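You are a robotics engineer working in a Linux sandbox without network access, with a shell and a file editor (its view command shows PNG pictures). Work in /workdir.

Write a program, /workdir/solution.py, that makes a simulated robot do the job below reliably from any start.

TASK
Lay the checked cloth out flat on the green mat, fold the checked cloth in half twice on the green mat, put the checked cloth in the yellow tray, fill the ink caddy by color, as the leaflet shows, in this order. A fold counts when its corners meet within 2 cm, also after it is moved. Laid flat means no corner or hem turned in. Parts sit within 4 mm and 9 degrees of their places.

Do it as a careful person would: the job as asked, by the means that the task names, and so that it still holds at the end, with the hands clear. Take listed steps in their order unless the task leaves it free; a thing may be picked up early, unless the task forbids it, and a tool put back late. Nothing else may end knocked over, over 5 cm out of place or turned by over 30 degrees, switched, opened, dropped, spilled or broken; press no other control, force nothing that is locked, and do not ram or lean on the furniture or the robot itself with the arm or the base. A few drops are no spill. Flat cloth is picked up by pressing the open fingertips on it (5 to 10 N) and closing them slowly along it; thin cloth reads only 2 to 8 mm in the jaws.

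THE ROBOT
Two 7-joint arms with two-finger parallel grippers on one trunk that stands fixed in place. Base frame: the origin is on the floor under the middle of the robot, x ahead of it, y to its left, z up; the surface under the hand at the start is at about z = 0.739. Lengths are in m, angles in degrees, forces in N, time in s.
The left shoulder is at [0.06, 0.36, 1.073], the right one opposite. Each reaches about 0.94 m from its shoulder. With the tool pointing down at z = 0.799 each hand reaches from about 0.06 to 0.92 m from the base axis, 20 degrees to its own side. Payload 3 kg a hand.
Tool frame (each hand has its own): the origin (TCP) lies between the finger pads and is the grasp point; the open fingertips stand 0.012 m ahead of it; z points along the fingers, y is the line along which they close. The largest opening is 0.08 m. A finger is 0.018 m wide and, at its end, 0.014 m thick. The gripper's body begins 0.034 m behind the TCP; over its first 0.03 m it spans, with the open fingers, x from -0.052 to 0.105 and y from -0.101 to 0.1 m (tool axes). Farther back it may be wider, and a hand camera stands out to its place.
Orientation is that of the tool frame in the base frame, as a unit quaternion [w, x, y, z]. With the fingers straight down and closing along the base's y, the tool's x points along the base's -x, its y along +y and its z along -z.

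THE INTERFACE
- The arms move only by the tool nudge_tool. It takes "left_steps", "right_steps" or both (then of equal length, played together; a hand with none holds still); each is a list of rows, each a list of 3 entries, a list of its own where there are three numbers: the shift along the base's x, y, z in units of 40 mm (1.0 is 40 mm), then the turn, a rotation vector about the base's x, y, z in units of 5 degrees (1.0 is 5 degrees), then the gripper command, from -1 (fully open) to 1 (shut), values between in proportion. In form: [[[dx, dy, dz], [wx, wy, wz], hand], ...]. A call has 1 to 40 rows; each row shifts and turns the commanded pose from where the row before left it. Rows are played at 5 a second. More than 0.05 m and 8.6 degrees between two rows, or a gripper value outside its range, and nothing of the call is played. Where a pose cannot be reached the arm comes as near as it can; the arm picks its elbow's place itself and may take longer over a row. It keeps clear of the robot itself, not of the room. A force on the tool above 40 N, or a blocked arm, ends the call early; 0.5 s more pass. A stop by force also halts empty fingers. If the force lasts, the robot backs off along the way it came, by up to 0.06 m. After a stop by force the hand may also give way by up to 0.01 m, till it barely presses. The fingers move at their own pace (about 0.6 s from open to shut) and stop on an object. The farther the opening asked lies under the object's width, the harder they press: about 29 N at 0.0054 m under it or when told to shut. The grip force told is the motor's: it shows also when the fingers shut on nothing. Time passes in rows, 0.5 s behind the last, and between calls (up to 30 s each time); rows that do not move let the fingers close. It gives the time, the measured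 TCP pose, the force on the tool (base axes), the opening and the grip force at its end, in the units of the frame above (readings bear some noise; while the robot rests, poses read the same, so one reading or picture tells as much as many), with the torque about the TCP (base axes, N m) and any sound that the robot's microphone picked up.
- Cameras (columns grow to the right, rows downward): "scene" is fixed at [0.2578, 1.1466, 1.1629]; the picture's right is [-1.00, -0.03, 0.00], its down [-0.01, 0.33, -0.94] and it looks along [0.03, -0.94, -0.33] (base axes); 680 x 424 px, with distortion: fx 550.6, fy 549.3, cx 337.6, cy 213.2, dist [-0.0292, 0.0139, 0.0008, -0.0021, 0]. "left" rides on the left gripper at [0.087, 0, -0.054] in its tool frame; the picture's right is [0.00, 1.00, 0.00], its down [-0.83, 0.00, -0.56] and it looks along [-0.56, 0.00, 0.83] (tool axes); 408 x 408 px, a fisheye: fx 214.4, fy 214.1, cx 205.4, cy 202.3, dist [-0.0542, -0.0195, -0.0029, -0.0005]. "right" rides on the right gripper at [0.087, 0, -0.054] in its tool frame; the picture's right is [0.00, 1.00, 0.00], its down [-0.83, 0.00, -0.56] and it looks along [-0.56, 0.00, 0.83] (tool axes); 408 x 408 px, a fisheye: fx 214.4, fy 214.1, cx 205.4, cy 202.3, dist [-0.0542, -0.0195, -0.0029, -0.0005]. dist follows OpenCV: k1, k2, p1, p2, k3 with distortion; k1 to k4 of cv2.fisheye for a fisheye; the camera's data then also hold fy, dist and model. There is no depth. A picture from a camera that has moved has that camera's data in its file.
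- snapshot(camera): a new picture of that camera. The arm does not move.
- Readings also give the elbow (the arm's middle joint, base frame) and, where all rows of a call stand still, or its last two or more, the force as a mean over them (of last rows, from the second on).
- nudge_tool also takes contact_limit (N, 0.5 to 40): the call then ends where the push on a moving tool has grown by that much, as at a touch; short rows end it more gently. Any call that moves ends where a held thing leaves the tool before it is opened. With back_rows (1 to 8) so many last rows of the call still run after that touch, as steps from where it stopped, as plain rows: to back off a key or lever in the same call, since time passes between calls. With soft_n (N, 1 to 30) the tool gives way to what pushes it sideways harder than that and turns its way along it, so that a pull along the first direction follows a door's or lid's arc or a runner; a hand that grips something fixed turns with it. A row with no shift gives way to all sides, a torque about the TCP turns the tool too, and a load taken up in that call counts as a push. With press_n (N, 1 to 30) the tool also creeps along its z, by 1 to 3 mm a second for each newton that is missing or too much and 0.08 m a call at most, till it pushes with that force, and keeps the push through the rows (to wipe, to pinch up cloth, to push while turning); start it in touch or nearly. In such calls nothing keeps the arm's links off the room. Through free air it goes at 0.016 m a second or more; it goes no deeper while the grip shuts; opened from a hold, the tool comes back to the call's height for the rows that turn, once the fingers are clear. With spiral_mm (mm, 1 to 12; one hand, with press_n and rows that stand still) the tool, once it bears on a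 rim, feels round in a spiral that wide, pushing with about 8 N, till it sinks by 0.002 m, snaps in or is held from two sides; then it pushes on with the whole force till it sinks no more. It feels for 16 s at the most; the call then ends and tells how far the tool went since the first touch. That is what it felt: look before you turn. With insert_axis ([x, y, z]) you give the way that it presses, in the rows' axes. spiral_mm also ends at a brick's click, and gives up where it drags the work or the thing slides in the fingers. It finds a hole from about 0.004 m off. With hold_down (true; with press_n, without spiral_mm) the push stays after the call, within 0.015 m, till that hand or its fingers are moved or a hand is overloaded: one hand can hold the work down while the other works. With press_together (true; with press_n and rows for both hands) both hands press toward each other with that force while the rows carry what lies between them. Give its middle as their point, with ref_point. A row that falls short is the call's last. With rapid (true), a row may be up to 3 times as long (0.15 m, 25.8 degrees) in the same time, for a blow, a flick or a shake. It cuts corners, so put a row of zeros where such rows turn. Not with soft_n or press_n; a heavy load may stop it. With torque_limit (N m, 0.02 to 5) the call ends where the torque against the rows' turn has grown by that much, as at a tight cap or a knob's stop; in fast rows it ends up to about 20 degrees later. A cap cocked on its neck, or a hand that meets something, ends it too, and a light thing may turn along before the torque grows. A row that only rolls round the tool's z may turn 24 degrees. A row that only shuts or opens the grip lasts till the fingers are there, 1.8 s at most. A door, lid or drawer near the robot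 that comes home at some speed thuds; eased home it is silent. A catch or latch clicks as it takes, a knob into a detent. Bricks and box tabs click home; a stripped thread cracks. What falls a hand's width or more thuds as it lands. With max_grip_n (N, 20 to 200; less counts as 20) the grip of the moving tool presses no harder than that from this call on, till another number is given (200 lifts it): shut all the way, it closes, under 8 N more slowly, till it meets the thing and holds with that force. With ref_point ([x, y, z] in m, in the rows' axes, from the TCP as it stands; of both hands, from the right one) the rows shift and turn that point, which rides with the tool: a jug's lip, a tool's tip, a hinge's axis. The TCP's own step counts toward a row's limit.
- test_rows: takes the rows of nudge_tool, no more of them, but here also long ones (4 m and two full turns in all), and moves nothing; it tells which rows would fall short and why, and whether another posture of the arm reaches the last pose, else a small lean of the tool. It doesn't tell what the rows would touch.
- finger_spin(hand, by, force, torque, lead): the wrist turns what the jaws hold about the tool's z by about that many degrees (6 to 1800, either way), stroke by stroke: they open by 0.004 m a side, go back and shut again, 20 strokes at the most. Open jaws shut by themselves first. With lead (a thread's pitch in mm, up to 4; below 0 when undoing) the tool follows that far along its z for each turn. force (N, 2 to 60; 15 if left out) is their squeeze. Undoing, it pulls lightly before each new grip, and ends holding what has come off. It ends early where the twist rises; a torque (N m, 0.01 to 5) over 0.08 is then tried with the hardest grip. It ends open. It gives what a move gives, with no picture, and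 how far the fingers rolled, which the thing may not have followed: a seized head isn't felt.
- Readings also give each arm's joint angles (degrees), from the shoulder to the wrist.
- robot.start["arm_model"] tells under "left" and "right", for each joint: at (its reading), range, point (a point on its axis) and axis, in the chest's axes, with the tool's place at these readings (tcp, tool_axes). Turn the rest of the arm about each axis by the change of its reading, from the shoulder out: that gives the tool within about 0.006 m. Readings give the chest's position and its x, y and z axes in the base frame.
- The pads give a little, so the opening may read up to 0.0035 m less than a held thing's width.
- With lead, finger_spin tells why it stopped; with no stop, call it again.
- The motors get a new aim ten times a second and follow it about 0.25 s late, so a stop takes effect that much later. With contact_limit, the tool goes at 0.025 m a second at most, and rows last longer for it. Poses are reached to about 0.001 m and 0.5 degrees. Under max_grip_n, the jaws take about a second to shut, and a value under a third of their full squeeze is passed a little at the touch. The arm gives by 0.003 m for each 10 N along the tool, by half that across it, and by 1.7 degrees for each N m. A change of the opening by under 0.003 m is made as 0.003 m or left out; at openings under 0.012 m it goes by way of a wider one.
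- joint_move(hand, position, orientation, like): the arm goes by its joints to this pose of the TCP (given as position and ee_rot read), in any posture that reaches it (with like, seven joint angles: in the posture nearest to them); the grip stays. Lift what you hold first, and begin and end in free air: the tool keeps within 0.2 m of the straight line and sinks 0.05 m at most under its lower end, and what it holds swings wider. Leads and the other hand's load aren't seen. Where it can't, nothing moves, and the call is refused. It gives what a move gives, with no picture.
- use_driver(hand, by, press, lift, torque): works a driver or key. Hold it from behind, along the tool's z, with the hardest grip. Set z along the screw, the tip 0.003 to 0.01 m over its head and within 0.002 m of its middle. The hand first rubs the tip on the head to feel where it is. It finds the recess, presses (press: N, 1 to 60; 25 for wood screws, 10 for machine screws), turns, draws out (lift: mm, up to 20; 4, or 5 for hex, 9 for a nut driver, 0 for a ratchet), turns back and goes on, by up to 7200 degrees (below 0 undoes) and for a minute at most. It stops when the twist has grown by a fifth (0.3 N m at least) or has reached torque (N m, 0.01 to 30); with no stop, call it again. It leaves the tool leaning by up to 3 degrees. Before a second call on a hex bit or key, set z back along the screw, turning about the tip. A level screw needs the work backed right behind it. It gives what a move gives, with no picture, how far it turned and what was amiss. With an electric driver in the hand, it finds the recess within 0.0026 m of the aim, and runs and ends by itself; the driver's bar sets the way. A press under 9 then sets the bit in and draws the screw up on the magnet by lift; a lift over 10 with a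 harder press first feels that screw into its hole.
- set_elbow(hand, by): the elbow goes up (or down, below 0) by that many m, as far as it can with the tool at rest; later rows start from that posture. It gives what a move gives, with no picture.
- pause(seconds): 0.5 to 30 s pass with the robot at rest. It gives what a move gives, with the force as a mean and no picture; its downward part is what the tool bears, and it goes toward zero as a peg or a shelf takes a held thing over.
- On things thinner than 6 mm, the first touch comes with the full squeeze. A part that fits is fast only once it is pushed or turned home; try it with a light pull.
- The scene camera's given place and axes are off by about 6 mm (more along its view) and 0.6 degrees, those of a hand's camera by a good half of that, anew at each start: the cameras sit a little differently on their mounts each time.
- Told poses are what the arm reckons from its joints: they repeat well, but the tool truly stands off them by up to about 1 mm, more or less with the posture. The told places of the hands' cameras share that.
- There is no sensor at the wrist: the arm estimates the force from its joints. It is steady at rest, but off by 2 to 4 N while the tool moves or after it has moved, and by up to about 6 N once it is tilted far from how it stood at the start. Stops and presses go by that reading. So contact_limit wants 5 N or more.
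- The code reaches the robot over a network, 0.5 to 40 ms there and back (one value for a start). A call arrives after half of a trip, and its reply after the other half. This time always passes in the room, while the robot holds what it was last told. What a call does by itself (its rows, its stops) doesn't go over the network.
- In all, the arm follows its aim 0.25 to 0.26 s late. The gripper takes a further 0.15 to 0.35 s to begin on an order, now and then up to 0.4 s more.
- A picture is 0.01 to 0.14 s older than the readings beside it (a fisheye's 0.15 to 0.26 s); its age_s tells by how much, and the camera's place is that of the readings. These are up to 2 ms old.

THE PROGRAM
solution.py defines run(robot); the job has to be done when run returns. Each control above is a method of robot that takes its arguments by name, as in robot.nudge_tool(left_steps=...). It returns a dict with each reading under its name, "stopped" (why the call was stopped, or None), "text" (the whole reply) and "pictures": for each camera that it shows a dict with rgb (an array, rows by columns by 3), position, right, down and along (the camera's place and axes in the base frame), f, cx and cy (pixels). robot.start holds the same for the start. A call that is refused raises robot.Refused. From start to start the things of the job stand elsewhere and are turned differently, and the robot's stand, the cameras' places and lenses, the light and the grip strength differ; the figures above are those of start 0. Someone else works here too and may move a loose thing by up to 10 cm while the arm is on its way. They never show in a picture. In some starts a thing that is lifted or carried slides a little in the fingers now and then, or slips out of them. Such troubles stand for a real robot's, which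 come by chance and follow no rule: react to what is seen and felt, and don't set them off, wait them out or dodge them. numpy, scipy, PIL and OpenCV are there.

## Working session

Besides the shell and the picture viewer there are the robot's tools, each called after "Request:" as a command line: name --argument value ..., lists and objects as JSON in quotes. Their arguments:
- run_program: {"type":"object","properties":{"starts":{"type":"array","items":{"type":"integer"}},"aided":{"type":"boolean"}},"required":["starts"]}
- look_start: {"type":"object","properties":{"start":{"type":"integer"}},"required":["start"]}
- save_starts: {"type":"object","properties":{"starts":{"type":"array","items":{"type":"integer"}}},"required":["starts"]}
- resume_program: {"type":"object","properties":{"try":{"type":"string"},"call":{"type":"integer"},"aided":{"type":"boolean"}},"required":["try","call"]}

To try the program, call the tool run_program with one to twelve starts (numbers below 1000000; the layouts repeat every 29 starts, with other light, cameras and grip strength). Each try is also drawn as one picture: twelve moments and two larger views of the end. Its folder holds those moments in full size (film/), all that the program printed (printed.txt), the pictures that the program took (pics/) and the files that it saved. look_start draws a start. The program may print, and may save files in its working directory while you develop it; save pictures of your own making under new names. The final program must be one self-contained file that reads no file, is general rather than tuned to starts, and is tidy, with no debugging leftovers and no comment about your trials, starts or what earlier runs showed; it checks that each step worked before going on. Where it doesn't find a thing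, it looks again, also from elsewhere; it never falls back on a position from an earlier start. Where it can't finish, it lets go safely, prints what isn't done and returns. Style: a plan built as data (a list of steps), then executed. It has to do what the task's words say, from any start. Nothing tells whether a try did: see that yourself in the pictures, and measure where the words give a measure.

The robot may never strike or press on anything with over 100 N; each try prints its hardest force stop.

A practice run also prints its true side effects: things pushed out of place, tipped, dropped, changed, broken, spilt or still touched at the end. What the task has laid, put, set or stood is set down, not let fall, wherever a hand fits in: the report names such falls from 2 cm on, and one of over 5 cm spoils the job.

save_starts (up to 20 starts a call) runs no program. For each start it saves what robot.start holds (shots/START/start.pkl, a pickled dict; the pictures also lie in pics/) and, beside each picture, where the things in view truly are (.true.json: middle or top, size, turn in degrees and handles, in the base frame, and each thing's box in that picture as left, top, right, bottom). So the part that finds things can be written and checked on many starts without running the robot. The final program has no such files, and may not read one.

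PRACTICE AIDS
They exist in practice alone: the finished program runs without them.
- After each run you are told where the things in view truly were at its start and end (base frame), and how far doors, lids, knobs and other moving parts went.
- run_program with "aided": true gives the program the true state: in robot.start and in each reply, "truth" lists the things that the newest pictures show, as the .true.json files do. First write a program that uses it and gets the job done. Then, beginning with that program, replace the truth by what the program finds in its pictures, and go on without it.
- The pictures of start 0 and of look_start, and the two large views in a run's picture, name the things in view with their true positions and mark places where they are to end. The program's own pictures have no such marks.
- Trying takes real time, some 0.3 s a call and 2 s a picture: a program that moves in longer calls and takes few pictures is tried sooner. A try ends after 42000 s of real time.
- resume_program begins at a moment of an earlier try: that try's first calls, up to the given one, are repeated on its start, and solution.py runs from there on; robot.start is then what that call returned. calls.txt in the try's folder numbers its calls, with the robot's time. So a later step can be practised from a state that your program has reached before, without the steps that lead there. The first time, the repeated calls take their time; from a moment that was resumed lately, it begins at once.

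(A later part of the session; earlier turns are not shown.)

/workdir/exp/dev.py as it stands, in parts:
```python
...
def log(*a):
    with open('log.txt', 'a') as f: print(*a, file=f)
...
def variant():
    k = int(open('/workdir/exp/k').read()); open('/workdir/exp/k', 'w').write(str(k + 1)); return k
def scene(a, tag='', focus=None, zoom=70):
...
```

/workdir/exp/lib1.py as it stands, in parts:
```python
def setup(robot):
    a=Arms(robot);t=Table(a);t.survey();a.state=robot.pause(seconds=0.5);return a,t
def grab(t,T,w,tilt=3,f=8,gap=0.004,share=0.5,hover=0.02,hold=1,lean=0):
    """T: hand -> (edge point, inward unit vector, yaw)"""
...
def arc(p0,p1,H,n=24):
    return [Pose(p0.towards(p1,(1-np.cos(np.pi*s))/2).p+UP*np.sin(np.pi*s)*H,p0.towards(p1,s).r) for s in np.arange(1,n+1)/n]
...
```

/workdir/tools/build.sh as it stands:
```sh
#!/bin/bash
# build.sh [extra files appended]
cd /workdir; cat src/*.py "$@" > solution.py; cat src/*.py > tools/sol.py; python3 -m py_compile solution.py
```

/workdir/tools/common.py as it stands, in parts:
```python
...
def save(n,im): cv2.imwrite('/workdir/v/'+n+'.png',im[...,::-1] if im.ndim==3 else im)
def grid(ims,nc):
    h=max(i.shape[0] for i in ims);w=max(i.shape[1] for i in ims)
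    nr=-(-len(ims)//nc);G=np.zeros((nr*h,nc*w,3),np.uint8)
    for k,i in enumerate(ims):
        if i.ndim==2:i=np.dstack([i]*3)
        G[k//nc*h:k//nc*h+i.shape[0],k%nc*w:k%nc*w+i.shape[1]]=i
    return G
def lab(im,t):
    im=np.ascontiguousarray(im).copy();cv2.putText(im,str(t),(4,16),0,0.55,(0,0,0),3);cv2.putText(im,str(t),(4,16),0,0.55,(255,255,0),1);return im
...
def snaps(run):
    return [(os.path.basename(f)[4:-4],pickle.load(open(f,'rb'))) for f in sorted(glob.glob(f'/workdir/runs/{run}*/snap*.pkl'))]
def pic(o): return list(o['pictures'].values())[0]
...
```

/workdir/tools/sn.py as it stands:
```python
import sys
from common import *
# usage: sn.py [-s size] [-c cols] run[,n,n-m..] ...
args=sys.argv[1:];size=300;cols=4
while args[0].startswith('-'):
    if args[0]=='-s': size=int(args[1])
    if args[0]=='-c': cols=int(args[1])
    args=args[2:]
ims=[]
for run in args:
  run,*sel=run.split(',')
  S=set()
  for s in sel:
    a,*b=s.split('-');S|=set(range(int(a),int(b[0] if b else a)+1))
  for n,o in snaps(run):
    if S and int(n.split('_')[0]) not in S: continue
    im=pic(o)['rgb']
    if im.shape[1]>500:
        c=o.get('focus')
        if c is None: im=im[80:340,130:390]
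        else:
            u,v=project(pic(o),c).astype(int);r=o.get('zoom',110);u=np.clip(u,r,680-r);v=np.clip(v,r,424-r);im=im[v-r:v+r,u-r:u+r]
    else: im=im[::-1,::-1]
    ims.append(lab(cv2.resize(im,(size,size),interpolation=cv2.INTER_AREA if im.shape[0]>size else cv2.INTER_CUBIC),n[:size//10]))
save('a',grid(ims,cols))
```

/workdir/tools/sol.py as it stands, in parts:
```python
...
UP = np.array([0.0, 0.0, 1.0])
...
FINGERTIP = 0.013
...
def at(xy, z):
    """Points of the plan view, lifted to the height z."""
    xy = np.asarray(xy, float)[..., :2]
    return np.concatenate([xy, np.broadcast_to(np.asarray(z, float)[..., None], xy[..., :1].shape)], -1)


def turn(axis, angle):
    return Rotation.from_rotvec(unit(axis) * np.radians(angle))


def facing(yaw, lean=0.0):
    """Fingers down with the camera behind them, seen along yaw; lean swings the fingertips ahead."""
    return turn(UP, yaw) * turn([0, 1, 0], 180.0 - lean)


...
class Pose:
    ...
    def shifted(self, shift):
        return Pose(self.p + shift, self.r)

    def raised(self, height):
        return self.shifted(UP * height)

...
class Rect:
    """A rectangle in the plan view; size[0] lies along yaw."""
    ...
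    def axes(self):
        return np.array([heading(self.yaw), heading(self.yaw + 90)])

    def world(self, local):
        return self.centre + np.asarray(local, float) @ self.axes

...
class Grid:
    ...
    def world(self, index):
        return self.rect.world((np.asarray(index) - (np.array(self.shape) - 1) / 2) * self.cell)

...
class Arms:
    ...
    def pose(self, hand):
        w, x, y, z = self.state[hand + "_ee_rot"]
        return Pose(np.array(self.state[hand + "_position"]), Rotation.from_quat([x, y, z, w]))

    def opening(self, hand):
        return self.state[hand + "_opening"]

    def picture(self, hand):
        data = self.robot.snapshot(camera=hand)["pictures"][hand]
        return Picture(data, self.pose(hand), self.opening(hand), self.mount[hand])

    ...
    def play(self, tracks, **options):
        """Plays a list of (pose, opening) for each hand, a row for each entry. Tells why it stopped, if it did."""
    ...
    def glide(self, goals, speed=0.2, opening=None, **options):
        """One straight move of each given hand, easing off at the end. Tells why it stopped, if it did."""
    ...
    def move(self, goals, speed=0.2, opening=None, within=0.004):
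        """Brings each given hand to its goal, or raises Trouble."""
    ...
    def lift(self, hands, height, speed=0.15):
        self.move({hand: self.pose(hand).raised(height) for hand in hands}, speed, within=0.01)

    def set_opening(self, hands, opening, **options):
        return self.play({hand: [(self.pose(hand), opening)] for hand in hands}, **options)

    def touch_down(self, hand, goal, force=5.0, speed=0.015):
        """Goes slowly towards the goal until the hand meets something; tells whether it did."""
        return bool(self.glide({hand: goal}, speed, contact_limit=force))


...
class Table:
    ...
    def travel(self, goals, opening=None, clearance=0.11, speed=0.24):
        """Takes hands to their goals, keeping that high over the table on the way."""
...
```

View /workdir/v/a.png

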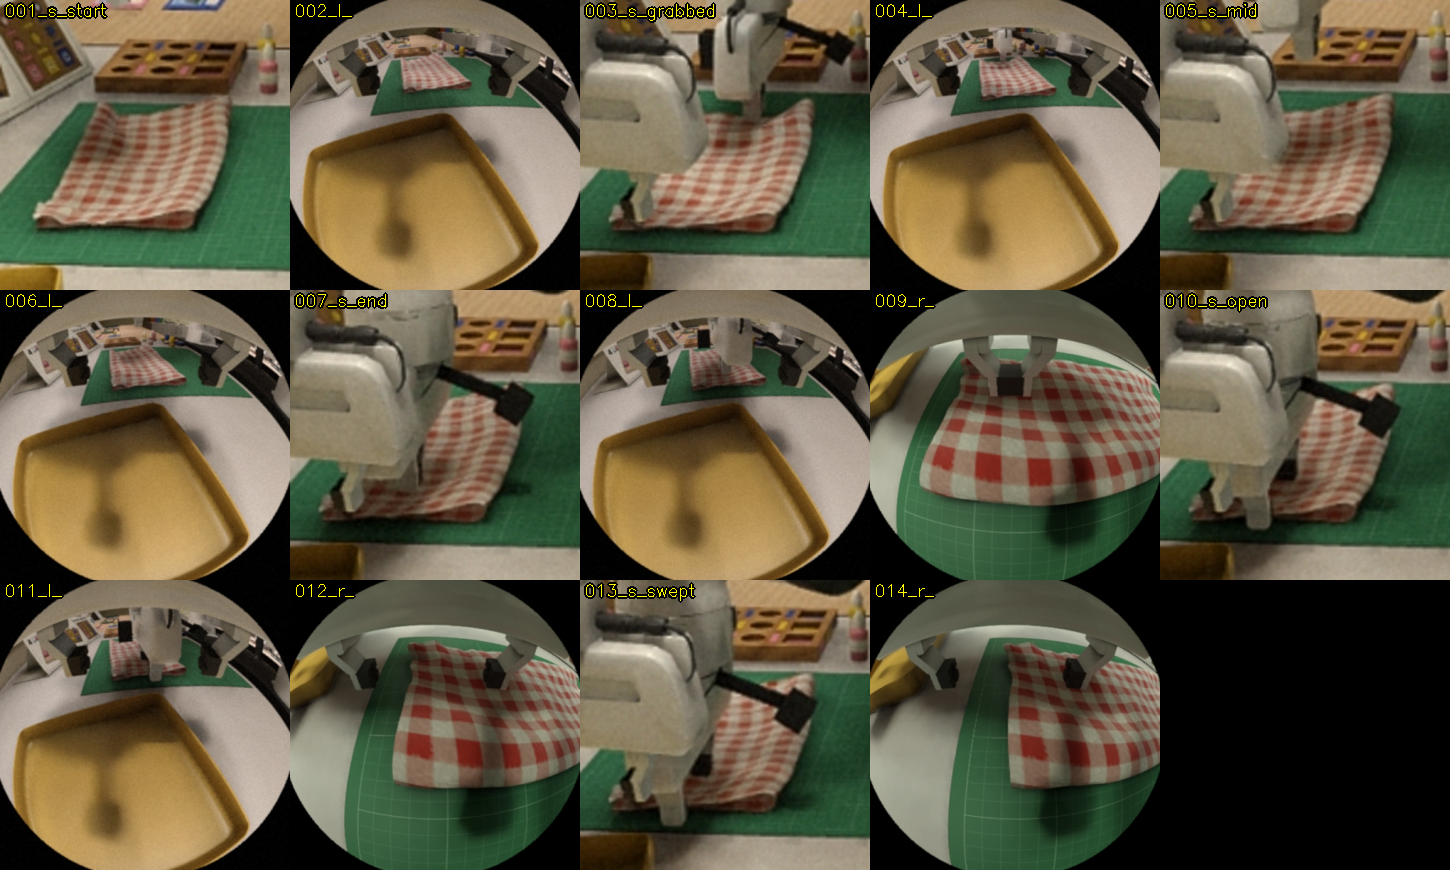

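```bash
cd /workdir && cat > exp/e13.py <<'E'
def run(robot):
    k=variant();a,t=setup(robot);h='left'
    for tilt,w,end,dx,f in [(1.5,0.052,0,0.06,8),(0,0.052,1,0.06,8),(1.5,0.052,1,0.03,20)]:
        c=scene(a,'start');log('--',tilt,w,end,dx,f)
        xo=min(c[:,0])
        e,u=(([xo-dx,min(c[1][1],c[2][1])],[0,1.]),([xo-dx,max(c[0][1],c[3][1])+0.003],[0,-1.]))[end]
        U=at(u,0)
        P=Pose(at(np.array(e)+U[:2]*(w/2-0.004),t.mat_z+FINGERTIP),turn(np.cross(U,UP),tilt)*facing(0))
        t.travel({h:P.raised(0.02)},w,clearance=0.07)
        log('free',a.state[h+'_contact_force'],a.state[h+'_wrist_torque'])
        a.touch_down(h,P.raised(-0.012))
        p=Pose(a.pose(h).p,P.r)
        for i in range(5):
            tr=[(p,w)]*5 if i==0 else [(p.shifted(U*w*0.5*s),w*(1-s)) for s in np.linspace((i-1)/4,i/4,5)[1:] for _ in (0,1)]
            z=a.pose(h).p[2];tr=[(Pose(at(q.p,z),q.r),o) for q,o in tr]
            a.play({h:tr},press_n=f);a.picture(h)
            log(a.pose(h).p,'%.2f'%np.degrees(a.pose(h).r.apply([0,1,0])[2]),a.opening(h),a.state[h+'_contact_force'],a.state[h+'_wrist_torque'])
        a.set_opening([h],0)
        a.glide({h:a.pose(h).shifted(U*0.02+UP*0.05)},0.05);a.picture(h);log(a.opening(h))
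        a.glide({h:Pose(at(np.array(e)+U[:2]*0.04,0.764),P.r)},0.05)
        p=a.pose(h);a.play({h:[(p.shifted(-U*0.006*i),0.012*i) for i in range(1,7)]});a.lift([h],0.06)
E
cat > tools/zm.py <<'E'
import sys
from common import *
# zoom on the fingers: zm.py cols run[,sel]
ims=[]
for run in sys.argv[2:]:
  run,*sel=run.split(',')
  S=set()
  for s in sel:
    a,*b=s.split('-');S|=set(range(int(a),int(b[0] if b else a)+1))
  for n,o in snaps(run):
    if S and int(n.split('_')[0]) not in S: continue
    im=pic(o)['rgb']
    if im.shape[1]>500: continue
    im=im[::-1,::-1][70:190,114:294]
    ims.append(lab(cv2.resize(np.clip(im*1.3,0,255).astype(np.uint8),None,fx=1.5,fy=1.5,interpolation=cv2.INTER_CUBIC),n[:20]))
save('a',grid(ims,int(sys.argv[1])))
E
tools/build.sh exp/dev.py exp/lib1.py exp/e13.py
```

```text
(no output)
```

Request:
resume_program --try "020_start0" --call 39 --aided true

```text
start 0: the program ran to its end; ended at 150 s after 61 calls; force stops 0; side effects: none; picture: runs/026_start0/film.png
truly, at the start (base frame, m): checked cloth middle [0.328, 0.424, 0.734], its own corners [[0.221, 0.569, 0.667], [0.217, 0.268, 0.691], [0.48, 0.283, 0.742], [0.459, 0.585, 0.74]], 89% lying open; green mat top [0.433, 0.11, 0.741], turned -91.0 degrees; yellow tray top [0.581, 0.479, 0.743], turned -79.0 degrees; pink ink cube middle [0.265, -0.217, 0.75], turned -97.0 degrees; pink dauber middle [0.362, -0.264, 0.765], turned -29.0 degrees; pink ink refill middle [0.402, -0.15, 0.769], turned -87.0 degrees; yellow ink cube middle [0.3, -0.275, 0.75], turned 171.0 degrees; yellow dauber middle [0.316, -0.115, 0.765], turned -15.0 degrees; yellow ink refill middle [0.414, -0.245, 0.769], turned -78.0 degrees; blue ink cube middle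 [0.259, -0.155, 0.75], turned 32.0 degrees; blue dauber middle [0.318, -0.182, 0.765], turned -92.0 degrees; blue ink refill middle [0.356, -0.317, 0.769], turned -41.0 degrees; ink caddy leaflet middle [0.772, -0.036, 0.872], turned -104.0 degrees; oak ink caddy middle [0.526, -0.216, 0.75], turned -91.0 degrees; yellow tray middle [0.581, 0.479, 0.753], turned -79.0 degrees
truly, at the end (base frame, m): checked cloth middle [0.493, 0.112, 0.747], its own corners [[0.563, 0.261, 0.745], [0.554, -0.035, 0.759], [0.542, -0.039, 0.742], [0.565, 0.253, 0.742]], 49% lying open; green mat top [0.433, 0.11, 0.741], turned -91.0 degrees; yellow tray top [0.581, 0.479, 0.743], turned -79.0 degrees; pink ink cube middle [0.265, -0.217, 0.75], turned -97.0 degrees; pink dauber middle [0.362, -0.264, 0.765], turned -29.0 degrees; pink ink refill middle [0.402, -0.15, 0.769], turned -87.0 degrees; yellow ink cube middle [0.3, -0.275, 0.75], turned 171.0 degrees; yellow dauber middle [0.316, -0.115, 0.765], turned -15.0 degrees; yellow ink refill middle [0.414, -0.245, 0.769], turned -78.0 degrees; blue ink cube middle [0.259, -0.155, 0.75], turned 32.0 degrees; blue dauber middle [0.318, -0.182, 0.765], turned -92.0 degrees; blue ink refill middle [0.356, -0.317, 0.769], turned -41.0 degrees; oak ink caddy middle [0.526, -0.216, 0.75], turned -91.0 degrees; yellow tray middle [0.581, 0.479, 0.753], turned -79.0 degrees; ink caddy leaflet middle [0.772, -0.036, 0.872], turned -104.0 degrees
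```

```bash
cd /workdir && cat runs/026_start0/log.txt; cd tools; python3 zm.py 6 026
```

```text
  #1 start [[558, 258, 752], [577, -34, 762], [567, -40, 742], [562, 249, 742]] top 0.763 open 0.51
-- 1.5 0.052 0 0.06 8
free [1.3, 1.4, 1.9] [-0.19, 0.02, -0.09]
[ 0.4991 -0.0181  0.7556] 1.15 0.0514 [-0.6, 3.2, 8.2] [-0.44, -0.01, -0.15]
[ 0.4992 -0.0119  0.7559] 1.83 0.0392 [-0.7, 0.8, 7.5] [-0.08, -0.01, -0.19]
[ 0.4982 -0.0058  0.7556] 1.49 0.0248 [0.4, -0.3, 6.8] [-0.14, -0.1, 0.04]
[0.499  0.0013 0.7553] 1.49 0.0126 [-0.5, -1.9, 7.6] [-0.1, -0.08, -0.09]
[0.4983 0.0082 0.7555] 1.37 0.0032 [0.4, -1.5, 7.3] [0.04, -0.12, -0.1]
0.0032
  #8 start [[571, 247, 752], [571, -49, 757], [559, -51, 742], [571, 241, 742]] top 0.763 open 0.51
-- 0 0.052 1 0.06 8
free [-1.0, 1.0, 2.1] [-0.06, -0.05, -0.07]
[0.4991 0.2282 0.7555] -0.34 0.0514 [0.7, 0.7, 6.4] [-0.12, 0.03, 0.04]
[0.4992 0.2221 0.7557] 0.00 0.0367 [2.4, 2.4, 6.9] [-0.4, 0.19, -0.18]
[0.4991 0.2161 0.7554] 0.00 0.0262 [1.4, 2.0, 8.3] [-0.21, 0.15, -0.08]
[0.4996 0.2089 0.7555] 0.11 0.0119 [-0.1, 3.2, 8.6] [-0.15, 0.08, -0.11]
   !! 117.2 _run_module_as_main._run_code.<module>.run stopped in row 4 (left hand): the held thing left the tool; the commanded pose is now the measured one
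[0.4996 0.2062 0.7561] 0.11 0.0059 [-0.6, 1.6, 0.6] [-0.17, 0.06, -0.14]
0.0024
  #15 start [[569, 253, 743], [550, -43, 758], [539, -45, 742], [570, 244, 742]] top 0.767 open 0.5
-- 1.5 0.052 1 0.03 20
free [0.4, 1.1, 0.8] [-0.14, 0.05, -0.05]
[0.5089 0.2339 0.7545] -1.49 0.0518 [-3.4, 2.6, 19.5] [-0.16, 0.12, -0.03]
[0.5097 0.2305 0.7547] -1.72 0.0395 [-4.1, 7.9, 18.4] [-0.12, 0.11, 0.01]
[0.5105 0.2179 0.7551] -1.72 0.0248 [-1.9, 1.3, 28.3] [-0.3, 0.28, -0.13]
[0.5089 0.2147 0.7553] -1.37 0.0119 [0.9, 2.8, 22.0] [-0.25, 0.0, -0.12]
[0.5082 0.2093 0.7552] -1.38 0.0038 [0.1, 4.5, 18.6] [-0.24, 0.09, -0.06]
0.0035
```

View /workdir/v/a.png

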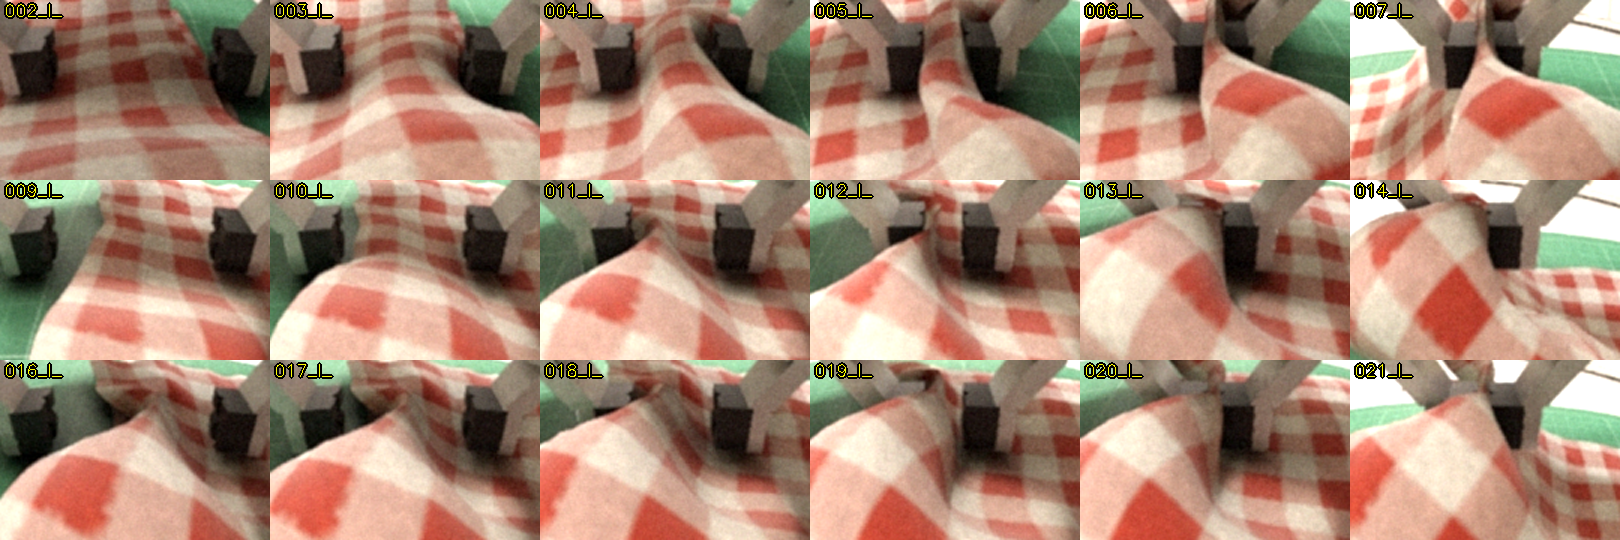

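```bash
cd /workdir && cat > exp/e12.py <<'E'
def run(robot):
    k=variant();a,t=setup(robot);h='left'
    c=scene(a,'start')
    xo=min(c[:,0]);e=np.array([xo-0.06,min(c[1][1],c[2][1])]);u=np.array([0,1.]);U=at(u,0)
    grab(t,{h:(e,u,0)},0.052,tilt=1.5)
    c=scene(a,'grabbed')
    p=a.pose(h);end=Pose(np.array([p.p[0],(c[0][1]+c[3][1])/2-0.05,0.768]),facing(0))
    A=[(q,0) for q in arc(p,end,0.10)]
    a.play({h:A[:12]});scene(a,'mid');a.picture(h)
    a.play({h:A[12:]});scene(a,'end');a.picture(h)
    a.play({h:[(end,0.02)]+[(end.shifted(U*0.006*i),0.02+0.012*i) for i in range(1,6)]});scene(a,'open');a.picture(h)
    a.glide({h:a.pose(h).shifted(U*0.05+UP*0.004)},0.04);scene(a,'swept');a.picture(h)
    a.lift([h],0.08);scene(a,'done');a.picture(h)
E
tools/build.sh exp/dev.py exp/lib1.py exp/e12.py
```

```text
(no output)
```

Request:
resume_program --try "020_start0" --call 39 --aided true

```text
start 0: the program ran to its end; ended at 100 s after 22 calls; force stops 0; side effects: none; picture: runs/027_start0/film.png
truly, at the start (base frame, m): checked cloth middle [0.328, 0.424, 0.734], its own corners [[0.221, 0.569, 0.667], [0.217, 0.268, 0.691], [0.48, 0.283, 0.742], [0.459, 0.585, 0.74]], 89% lying open; green mat top [0.433, 0.11, 0.741], turned -91.0 degrees; yellow tray top [0.581, 0.479, 0.743], turned -79.0 degrees; pink ink cube middle [0.265, -0.217, 0.75], turned -97.0 degrees; pink dauber middle [0.362, -0.264, 0.765], turned -29.0 degrees; pink ink refill middle [0.402, -0.15, 0.769], turned -87.0 degrees; yellow ink cube middle [0.3, -0.275, 0.75], turned 171.0 degrees; yellow dauber middle [0.316, -0.115, 0.765], turned -15.0 degrees; yellow ink refill middle [0.414, -0.245, 0.769], turned -78.0 degrees; blue ink cube middle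 [0.259, -0.155, 0.75], turned 32.0 degrees; blue dauber middle [0.318, -0.182, 0.765], turned -92.0 degrees; blue ink refill middle [0.356, -0.317, 0.769], turned -41.0 degrees; ink caddy leaflet middle [0.772, -0.036, 0.872], turned -104.0 degrees; oak ink caddy middle [0.526, -0.216, 0.75], turned -91.0 degrees; yellow tray middle [0.581, 0.479, 0.753], turned -79.0 degrees
truly, at the end (base frame, m): checked cloth middle [0.502, 0.187, 0.75], its own corners [[0.558, 0.265, 0.747], [0.573, 0.264, 0.747], [0.564, 0.258, 0.764], [0.561, 0.256, 0.742]], 27% lying open; green mat top [0.433, 0.11, 0.741], turned -91.0 degrees; yellow tray top [0.581, 0.479, 0.743], turned -79.0 degrees; pink ink cube middle [0.265, -0.217, 0.75], turned -97.0 degrees; pink dauber middle [0.362, -0.264, 0.765], turned -29.0 degrees; pink ink refill middle [0.402, -0.15, 0.769], turned -87.0 degrees; yellow ink cube middle [0.3, -0.275, 0.75], turned 171.0 degrees; yellow dauber middle [0.316, -0.115, 0.765], turned -15.0 degrees; yellow ink refill middle [0.414, -0.245, 0.769], turned -78.0 degrees; blue ink cube middle [0.259, -0.155, 0.75], turned 32.0 degrees; blue dauber middle [0.318, -0.182, 0.765], turned -92.0 degrees; blue ink refill middle [0.356, -0.317, 0.769], turned -41.0 degrees; oak ink caddy middle [0.526, -0.216, 0.75], turned -91.0 degrees; yellow tray middle [0.581, 0.479, 0.753], turned -79.0 degrees; ink caddy leaflet middle [0.772, -0.036, 0.872], turned -104.0 degrees; folded blue baby t-shirt middle [0.432, 0.698, 0.749]
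```

```bash
cd /workdir && cat runs/027_start0/log.txt; cd tools; python3 sn.py -s 290 -c 5 027,3-12
```

```text
  #1 start [[558, 258, 752], [577, -34, 762], [567, -40, 742], [562, 249, 742]] top 0.763 open 0.51
grab [(array([0.499 , 0.0058, 0.7554]), 0.0035, 28.9)]
  #2 grabbed [[559, 260, 752], [555, -20, 789], [542, -35, 755], [562, 251, 742]] top 0.789 open 0.46
  #3 mid [[559, 264, 752], [561, 73, 875], [545, 69, 857], [562, 255, 742]] top 0.875 open 0.31
  #5 end [[557, 265, 752], [569, 186, 789], [550, 168, 765], [561, 256, 742]] top 0.789 open 0.25
  #7 open [[558, 265, 748], [573, 264, 748], [560, 259, 765], [561, 256, 742]] top 0.779 open 0.26
  #9 swept [[558, 265, 747], [573, 265, 746], [564, 261, 764], [561, 256, 742]] top 0.774 open 0.27
  #11 done [[558, 265, 747], [573, 264, 747], [564, 258, 764], [561, 256, 742]] top 0.775 open 0.27
```

View /workdir/v/a.png

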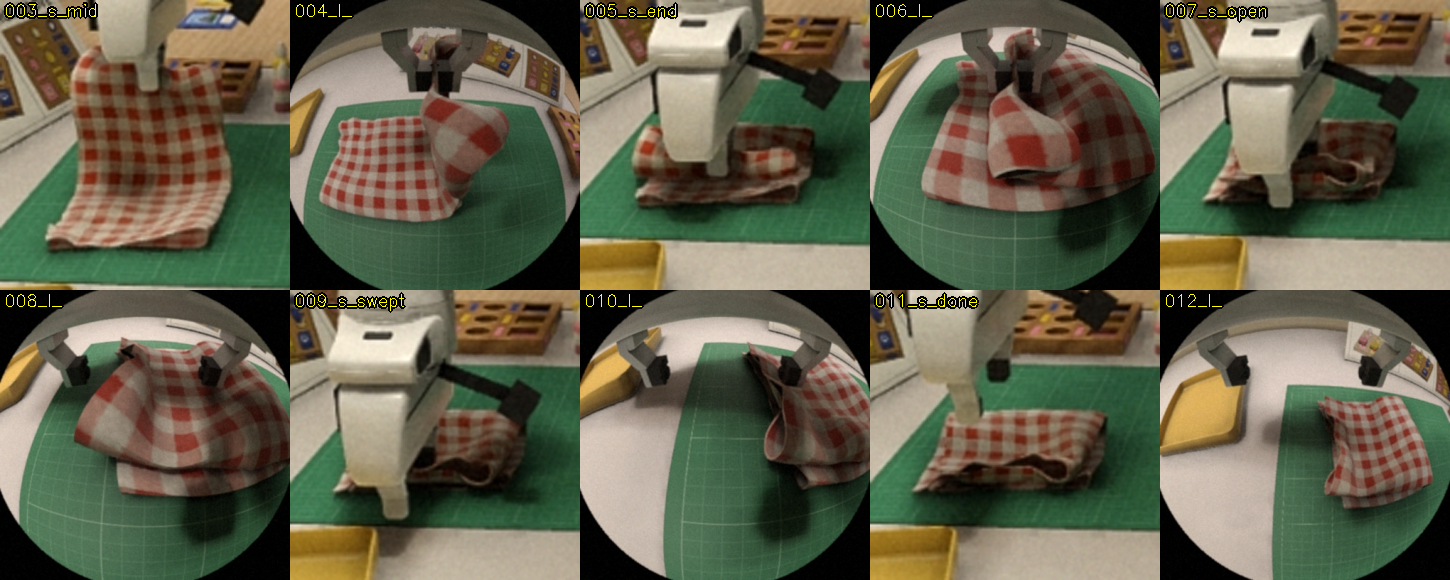

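```bash
cd /workdir && tail -3 runs/027_start0/calls.txt | cut -c1-150; cat >> exp/lib1.py <<'E'
def pat(t,h,xy,yaw=0,w=0.0,f=10,hover=0.04):
    a=t.arms;P=Pose(at(xy,t.mat_z+FINGERTIP),facing(yaw))
    t.travel({h:P.raised(hover)},w,clearance=0.055)
    a.glide({h:P.raised(0.008)},0.06)
    a.touch_down(h,P.raised(-0.008),f);log('pat',a.pose(h).p,a.state[h+'_contact_force'])
    a.lift([h],hover)
E
cat > exp/e14.py <<'E'
def run(robot):
    k=variant();a,t=setup(robot);h='left'
    c=scene(a,'start',zoom=50);m=c[:,:2].mean(0)
    for d in ([-0.012,-0.015],[-0.045,-0.02],[-0.09,-0.015],[-0.125,-0.015],[-0.125,-0.13],[-0.07,-0.135],[-0.015,-0.135]):
        pat(t,h,m+d);scene(a,'pat',zoom=50)
    a.lift([h],0.08);a.picture(h)
E
tools/build.sh exp/dev.py exp/lib1.py exp/e14.py
```

```text
59 100.2 s nudge_tool
60 100.2 s snapshot
61 100.2 s snapshot
```

Request:
resume_program --try "027_start0" --call 59 --aided true

```text
start 0: the program ran to its end; ended at 139 s after 39 calls; force stops 0; side effects: none; picture: runs/028_start0/film.png
truly, at the start (base frame, m): checked cloth middle [0.328, 0.424, 0.734], its own corners [[0.221, 0.569, 0.667], [0.217, 0.268, 0.691], [0.48, 0.283, 0.742], [0.459, 0.585, 0.74]], 89% lying open; green mat top [0.433, 0.11, 0.741], turned -91.0 degrees; yellow tray top [0.581, 0.479, 0.743], turned -79.0 degrees; pink ink cube middle [0.265, -0.217, 0.75], turned -97.0 degrees; pink dauber middle [0.362, -0.264, 0.765], turned -29.0 degrees; pink ink refill middle [0.402, -0.15, 0.769], turned -87.0 degrees; yellow ink cube middle [0.3, -0.275, 0.75], turned 171.0 degrees; yellow dauber middle [0.316, -0.115, 0.765], turned -15.0 degrees; yellow ink refill middle [0.414, -0.245, 0.769], turned -78.0 degrees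; blue ink cube middle [0.259, -0.155, 0.75], turned 32.0 degrees; blue dauber middle [0.318, -0.182, 0.765], turned -92.0 degrees; blue ink refill middle [0.356, -0.317, 0.769], turned -41.0 degrees; ink caddy leaflet middle [0.772, -0.036, 0.872], turned -104.0 degrees; oak ink caddy middle [0.526, -0.216, 0.75], turned -91.0 degrees; yellow tray middle [0.581, 0.479, 0.753], turned -79.0 degrees
truly, at the end (base frame, m): checked cloth middle [0.505, 0.183, 0.747], its own corners [[0.56, 0.262, 0.744], [0.579, 0.261, 0.745], [0.57, 0.254, 0.758], [0.561, 0.252, 0.742]], 28% lying open; green mat top [0.433, 0.11, 0.741], turned -91.0 degrees; yellow tray top [0.581, 0.479, 0.743], turned -79.0 degrees; pink ink cube middle [0.265, -0.217, 0.75], turned -97.0 degrees; pink dauber middle [0.362, -0.264, 0.765], turned -29.0 degrees; pink ink refill middle [0.402, -0.15, 0.769], turned -87.0 degrees; yellow ink cube middle [0.3, -0.275, 0.75], turned 171.0 degrees; yellow dauber middle [0.316, -0.115, 0.765], turned -15.0 degrees; yellow ink refill middle [0.414, -0.245, 0.769], turned -78.0 degrees; blue ink cube middle [0.259, -0.155, 0.75], turned 32.0 degrees; blue dauber middle [0.318, -0.182, 0.765], turned -92.0 degrees; blue ink refill middle [0.356, -0.317, 0.769], turned -41.0 degrees; oak ink caddy middle [0.526, -0.216, 0.75], turned -91.0 degrees; ink caddy leaflet middle [0.772, -0.036, 0.872], turned -104.0 degrees; yellow tray middle [0.581, 0.479, 0.753], turned -79.0 degrees
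```

```bash
cd /workdir && cat runs/028_start0/log.txt; cd tools; python3 sn.py -s 260 -c 5 028
```

```text
  #1 start [[558, 265, 747], [573, 264, 747], [564, 258, 764], [561, 256, 742]] top 0.775 open 0.27
pat [0.5528 0.245  0.7586] [-0.3, 0.5, 3.8]
  #2 pat [[560, 264, 745], [578, 263, 746], [566, 258, 757], [562, 256, 742]] top 0.774 open 0.27
pat [0.5196 0.24   0.7585] [-0.1, 1.0, 3.8]
  #3 pat [[562, 263, 745], [580, 261, 746], [569, 254, 757], [563, 255, 742]] top 0.774 open 0.27
pat [0.4748 0.2454 0.7583] [0.2, 1.4, 2.9]
  #4 pat [[562, 263, 745], [579, 261, 746], [569, 254, 757], [563, 255, 742]] top 0.77 open 0.27
pat [0.4397 0.2453 0.7579] [0.8, 0.5, 5.6]
  #5 pat [[560, 268, 744], [579, 267, 745], [569, 259, 759], [562, 259, 742]] top 0.77 open 0.27
pat [0.4392 0.131  0.7582] [0.4, 1.9, 2.1]
  #6 pat [[560, 266, 744], [578, 265, 745], [569, 257, 759], [561, 257, 742]] top 0.77 open 0.27
pat [0.4948 0.1256 0.7573] [-0.9, 0.9, 3.4]
  #7 pat [[560, 264, 744], [580, 263, 745], [570, 255, 758], [562, 254, 742]] top 0.769 open 0.27
pat [0.5494 0.1258 0.7582] [-0.1, 2.0, 3.4]
  #8 pat [[560, 262, 744], [579, 261, 745], [570, 254, 758], [561, 252, 742]] top 0.763 open 0.28
```

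View /workdir/v/a.png

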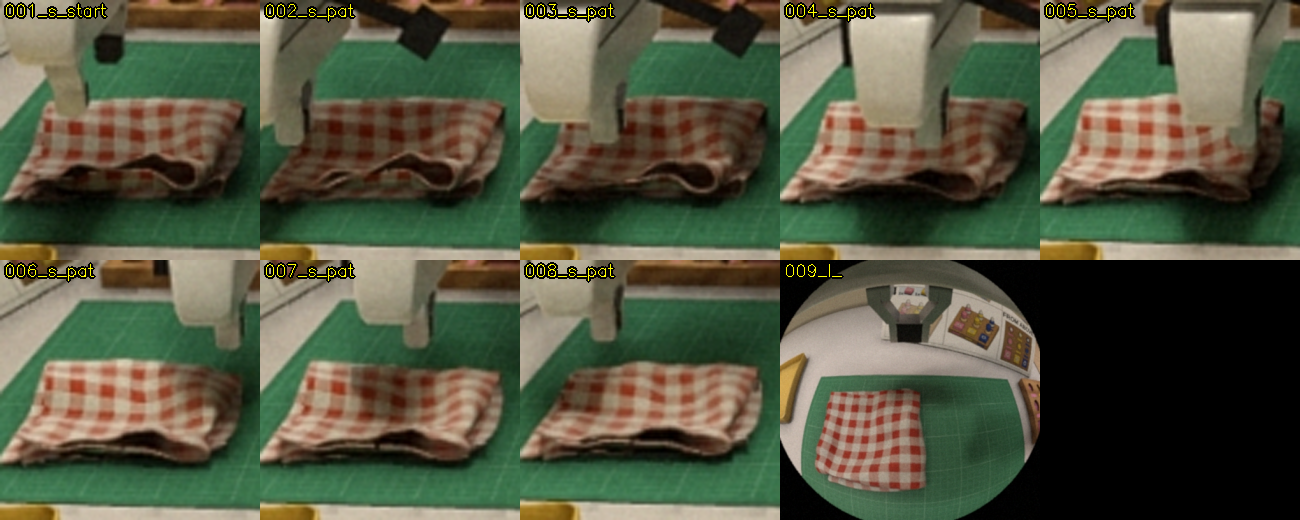

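```bash
cd /workdir && tail -3 runs/028_start0/calls.txt | cut -c1-150; cat > exp/e15.py <<'E'
def run(robot):
    k=variant();a,t=setup(robot);h='left'
    c=scene(a,'start',zoom=50);m=c[:,:2].mean(0)
    e=np.array([0.503,0.108]);u=np.array([0,1.]);U=at(u,0)
    grab(t,{h:(e,u,0)},0.056,tilt=3)
    scene(a,'grabbed');a.picture(h)
    p=a.pose(h);L=0.12
    a.play({h:[(p.shifted(U*L*0.8*(1-np.cos(s))+UP*L*np.sin(s)),0) for s in np.linspace(0,np.pi/2,10)[1:]]})
    a.lift([h],0.07);scene(a,'hang');a.picture(h);log(a.opening(h))
    tray=Rect(np.array([0.581,0.479]),np.array([0.189,0.189]),11.);V=at(tray.axes[1],0)
    end=Pose(at(tray.world([0,-0.035]),0.743+FINGERTIP+0.006),facing(11))
    P=[end.shifted(V*L*0.8*(1-np.cos(s))+UP*L*np.sin(s)) for s in np.linspace(np.pi/2,0,12)]
    a.move({h:P[0].raised(0.07)},0.12);scene(a,'over',zoom=110)
    a.move({h:P[0]},0.1);a.play({h:[(q,0) for q in P[1:6]]});scene(a,'mid',zoom=110);a.play({h:[(q,0) for q in P[6:]]});scene(a,'down',zoom=110);a.picture(h)
    a.play({h:[(end.shifted(-V*0.003*i),0.01*i) for i in range(1,7)]});scene(a,'open',zoom=110)
    a.lift([h],0.1);scene(a,'done',zoom=110);a.picture(h)
E
tools/build.sh exp/dev.py exp/lib1.py exp/e15.py
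```

```text
96 137.0 s snapshot
97 138.5 s nudge_tool
98 138.6 s snapshot
```

Request:
resume_program --try "028_start0" --call 97 --aided true

```text
start 0: the program ran to its end; ended at 167 s after 25 calls; force stops 0; side effects: none; picture: runs/029_start0/film.png
truly, at the start (base frame, m): checked cloth middle [0.328, 0.424, 0.734], its own corners [[0.221, 0.569, 0.667], [0.217, 0.268, 0.691], [0.48, 0.283, 0.742], [0.459, 0.585, 0.74]], 89% lying open; green mat top [0.433, 0.11, 0.741], turned -91.0 degrees; yellow tray top [0.581, 0.479, 0.743], turned -79.0 degrees; pink ink cube middle [0.265, -0.217, 0.75], turned -97.0 degrees; pink dauber middle [0.362, -0.264, 0.765], turned -29.0 degrees; pink ink refill middle [0.402, -0.15, 0.769], turned -87.0 degrees; yellow ink cube middle [0.3, -0.275, 0.75], turned 171.0 degrees; yellow dauber middle [0.316, -0.115, 0.765], turned -15.0 degrees; yellow ink refill middle [0.414, -0.245, 0.769], turned -78.0 degrees; blue ink cube middle [0.259, -0.155, 0.75], turned 32.0 degrees; blue dauber middle [0.318, -0.182, 0.765], turned -92.0 degrees; blue ink refill middle [0.356, -0.317, 0.769], turned -41.0 degrees; ink caddy leaflet middle [0.772, -0.036, 0.872], turned -104.0 degrees; oak ink caddy middle [0.526, -0.216, 0.75], turned -91.0 degrees; yellow tray middle [0.581, 0.479, 0.753], turned -79.0 degrees
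truly, at the end (base frame, m): checked cloth middle [0.591, 0.439, 0.761], its own corners [[0.649, 0.501, 0.744], [0.651, 0.523, 0.745], [0.635, 0.529, 0.757], [0.65, 0.485, 0.744]], 22% lying open; green mat top [0.433, 0.11, 0.741], turned -91.0 degrees; yellow tray top [0.581, 0.476, 0.743], turned -79.0 degrees; pink ink cube middle [0.265, -0.217, 0.75], turned -97.0 degrees; pink dauber middle [0.362, -0.264, 0.765], turned -29.0 degrees; pink ink refill middle [0.402, -0.15, 0.769], turned -87.0 degrees; yellow ink cube middle [0.3, -0.275, 0.75], turned 171.0 degrees; yellow dauber middle [0.316, -0.115, 0.765], turned -15.0 degrees; yellow ink refill middle [0.414, -0.245, 0.769], turned -78.0 degrees; blue ink cube middle [0.259, -0.155, 0.75], turned 32.0 degrees; blue dauber middle [0.318, -0.182, 0.765], turned -92.0 degrees; blue ink refill middle [0.356, -0.317, 0.769], turned -41.0 degrees; yellow tray middle [0.581, 0.476, 0.753], turned -79.0 degrees; oak ink caddy middle [0.526, -0.216, 0.75], turned -91.0 degrees; folded blue baby t-shirt middle [0.438, 0.704, 0.768]; folded blue baby t-shirt middle [0.432, 0.698, 0.749]
```

```bash
cd /workdir && cat runs/029_start0/log.txt; cd tools; python3 sn.py -s 260 -c 6 029
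```

```text
  #1 start [[560, 262, 744], [579, 261, 745], [570, 254, 758], [561, 252, 742]] top 0.763 open 0.28
grab [(array([0.5037, 0.1586, 0.7564]), 0.0066, 18.5)]
  #2 grabbed [[563, 266, 744], [582, 263, 746], [572, 257, 758], [564, 255, 742]] top 0.774 open 0.23
  #4 hang [[567, 277, 824], [580, 283, 830], [569, 300, 839], [572, 264, 836]] top 0.959 open 0.11
0.0066
  #6 over [[629, 573, 832], [640, 582, 838], [626, 597, 847], [636, 562, 844]] top 0.967 open 0.11
  #7 mid [[640, 518, 744], [651, 525, 744], [636, 536, 750], [649, 496, 746]] top 0.869 open 0.11
  #8 down [[647, 506, 744], [649, 526, 748], [632, 532, 761], [650, 488, 744]] top 0.787 open 0.18
  #10 open [[649, 503, 744], [651, 525, 745], [632, 534, 761], [650, 486, 744]] top 0.796 open 0.21
  #11 done [[649, 501, 744], [651, 523, 745], [635, 529, 757], [650, 485, 744]] top 0.8 open 0.22
```

View /workdir/v/a.png

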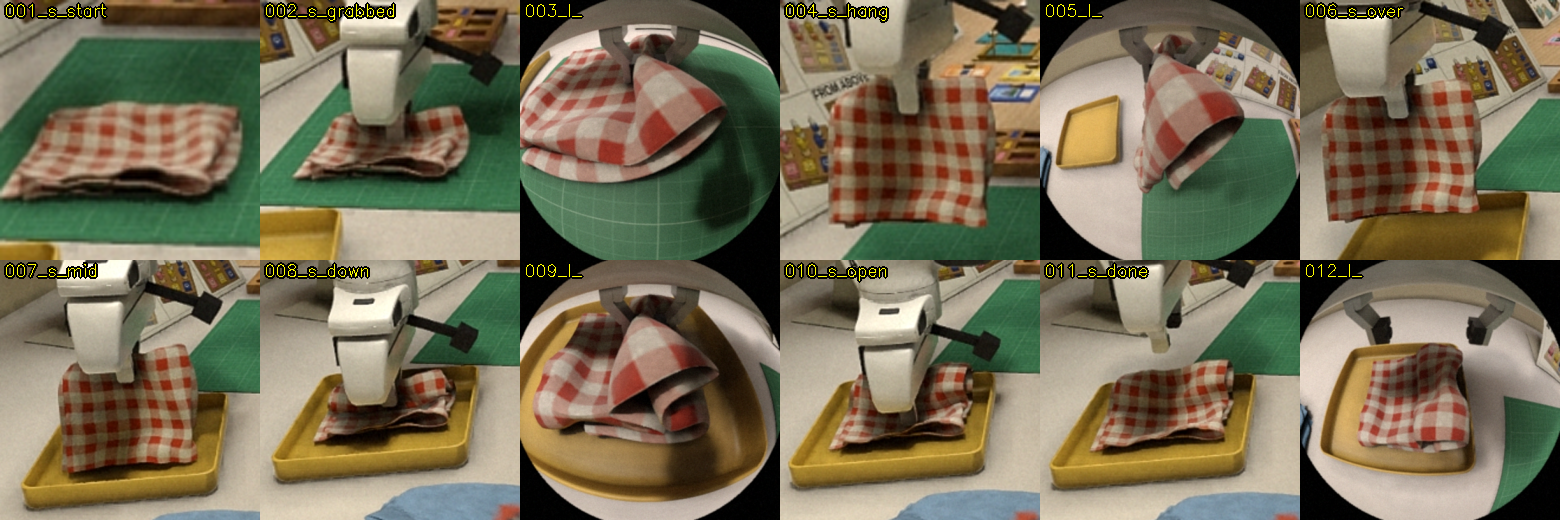

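```bash
cd /workdir && cat > exp/e15.py <<'E'
def run(robot):
    k=variant();a,t=setup(robot);h='left'
    c=scene(a,'start',zoom=50);m=c[:,:2].mean(0)
    e=np.array([0.503,0.108]);u=np.array([0,1.]);U=at(u,0);w=0.032
    grab(t,{h:(e,u,0)},w,tilt=4)
    scene(a,'grabbed');a.picture(h)
    p=a.pose(h);L=0.155-w
    a.move({h:p.shifted(UP*0.15)},0.1);scene(a,'hang');a.picture(h);log(a.opening(h))
    tray=Rect(np.array([0.581,0.479]),np.array([0.189,0.189]),11.)
    V=at(tray.axes[0],0);r=facing(101)
    def P(s,z): return Pose(at(tray.centre,0.743+FINGERTIP+z)+V*s,r)
    a.move({h:P(-0.135,0.15)},0.12)
    a.move({h:P(-0.135,L+0.003)},0.1);scene(a,'over',zoom=110)
    end=L-0.075
    a.move({h:P(-0.07,L-0.035)},0.08);a.move({h:P(end-0.03,0.04)},0.08);scene(a,'mid',zoom=110);a.move({h:P(end,0.012)},0.06)
    a.touch_down(h,P(end,-0.005));scene(a,'down',zoom=110);a.picture(h);q=a.pose(h).raised(0.001)
    a.play({h:[(q.shifted(V*0.004*i),0.012+0.006*i) for i in range(0,4)]});scene(a,'open',zoom=110)
    a.lift([h],0.1);scene(a,'done',zoom=110);a.picture(h)
E
tools/build.sh exp/dev.py exp/lib1.py exp/e15.py
```

```text
(no output)
```

Request:
resume_program --try "028_start0" --call 97 --aided true

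```text
start 0: the program ran to its end; ended at 167 s after 27 calls; force stops 0; side effects: none; picture: runs/030_start0/film.png
truly, at the start (base frame, m): checked cloth middle [0.328, 0.424, 0.734], its own corners [[0.221, 0.569, 0.667], [0.217, 0.268, 0.691], [0.48, 0.283, 0.742], [0.459, 0.585, 0.74]], 89% lying open; green mat top [0.433, 0.11, 0.741], turned -91.0 degrees; yellow tray top [0.581, 0.479, 0.743], turned -79.0 degrees; pink ink cube middle [0.265, -0.217, 0.75], turned -97.0 degrees; pink dauber middle [0.362, -0.264, 0.765], turned -29.0 degrees; pink ink refill middle [0.402, -0.15, 0.769], turned -87.0 degrees; yellow ink cube middle [0.3, -0.275, 0.75], turned 171.0 degrees; yellow dauber middle [0.316, -0.115, 0.765], turned -15.0 degrees; yellow ink refill middle [0.414, -0.245, 0.769], turned -78.0 degrees; blue ink cube middle [0.259, -0.155, 0.75], turned 32.0 degrees; blue dauber middle [0.318, -0.182, 0.765], turned -92.0 degrees; blue ink refill middle [0.356, -0.317, 0.769], turned -41.0 degrees; ink caddy leaflet middle [0.772, -0.036, 0.872], turned -104.0 degrees; oak ink caddy middle [0.526, -0.216, 0.75], turned -91.0 degrees; yellow tray middle [0.581, 0.479, 0.753], turned -79.0 degrees
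truly, at the end (base frame, m): checked cloth middle [0.572, 0.483, 0.75], its own corners [[0.486, 0.533, 0.746], [0.486, 0.545, 0.75], [0.501, 0.548, 0.757], [0.5, 0.537, 0.744]], 26% lying open; green mat top [0.433, 0.11, 0.741], turned -91.0 degrees; yellow tray top [0.581, 0.479, 0.743], turned -79.0 degrees; pink ink cube middle [0.265, -0.217, 0.75], turned -97.0 degrees; pink dauber middle [0.362, -0.264, 0.765], turned -29.0 degrees; pink ink refill middle [0.402, -0.15, 0.769], turned -87.0 degrees; yellow ink cube middle [0.3, -0.275, 0.75], turned 171.0 degrees; yellow dauber middle [0.316, -0.115, 0.765], turned -15.0 degrees; yellow ink refill middle [0.414, -0.245, 0.769], turned -78.0 degrees; blue ink cube middle [0.259, -0.155, 0.75], turned 32.0 degrees; blue dauber middle [0.318, -0.182, 0.765], turned -92.0 degrees; blue ink refill middle [0.356, -0.317, 0.769], turned -41.0 degrees; yellow tray middle [0.581, 0.479, 0.753], turned -79.0 degrees; oak ink caddy middle [0.526, -0.216, 0.75], turned -91.0 degrees; folded blue baby t-shirt middle [0.438, 0.704, 0.768]; folded blue baby t-shirt middle [0.432, 0.698, 0.749]
```

```bash
cd /workdir && cat runs/030_start0/log.txt; cd tools; python3 sn.py -s 260 -c 6 030
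```

```text
  #1 start [[560, 262, 744], [579, 261, 745], [570, 254, 758], [561, 252, 742]] top 0.763 open 0.28
   !! 146.9 _run_code.<module>.run.grab stopped in row 10 (left hand): the held thing left the tool; the commanded pose is now the measured one
grab [(array([0.5044, 0.1324, 0.7568]), 0.0046, 28.6)]
  #2 grabbed [[590, 246, 744], [609, 239, 746], [601, 231, 757], [589, 235, 742]] top 0.764 open 0.26
  #4 hang [[564, 126, 752], [571, 121, 756], [589, 158, 787], [540, 99, 762]] top 0.912 open 0.11
0.0042
  #6 over [[433, 522, 740], [434, 530, 740], [398, 531, 768], [472, 502, 740]] top 0.889 open 0.12
  #7 mid [[474, 534, 758], [474, 546, 759], [491, 550, 758], [485, 537, 744]] top 0.803 open 0.23
  #8 down [[486, 534, 746], [486, 546, 750], [505, 552, 754], [499, 537, 744]] top 0.774 open 0.25
  #10 open [[486, 533, 746], [486, 545, 750], [501, 548, 757], [500, 537, 744]] top 0.77 open 0.26
  #11 done [[486, 533, 746], [486, 545, 750], [501, 548, 757], [500, 537, 744]] top 0.77 open 0.26
```

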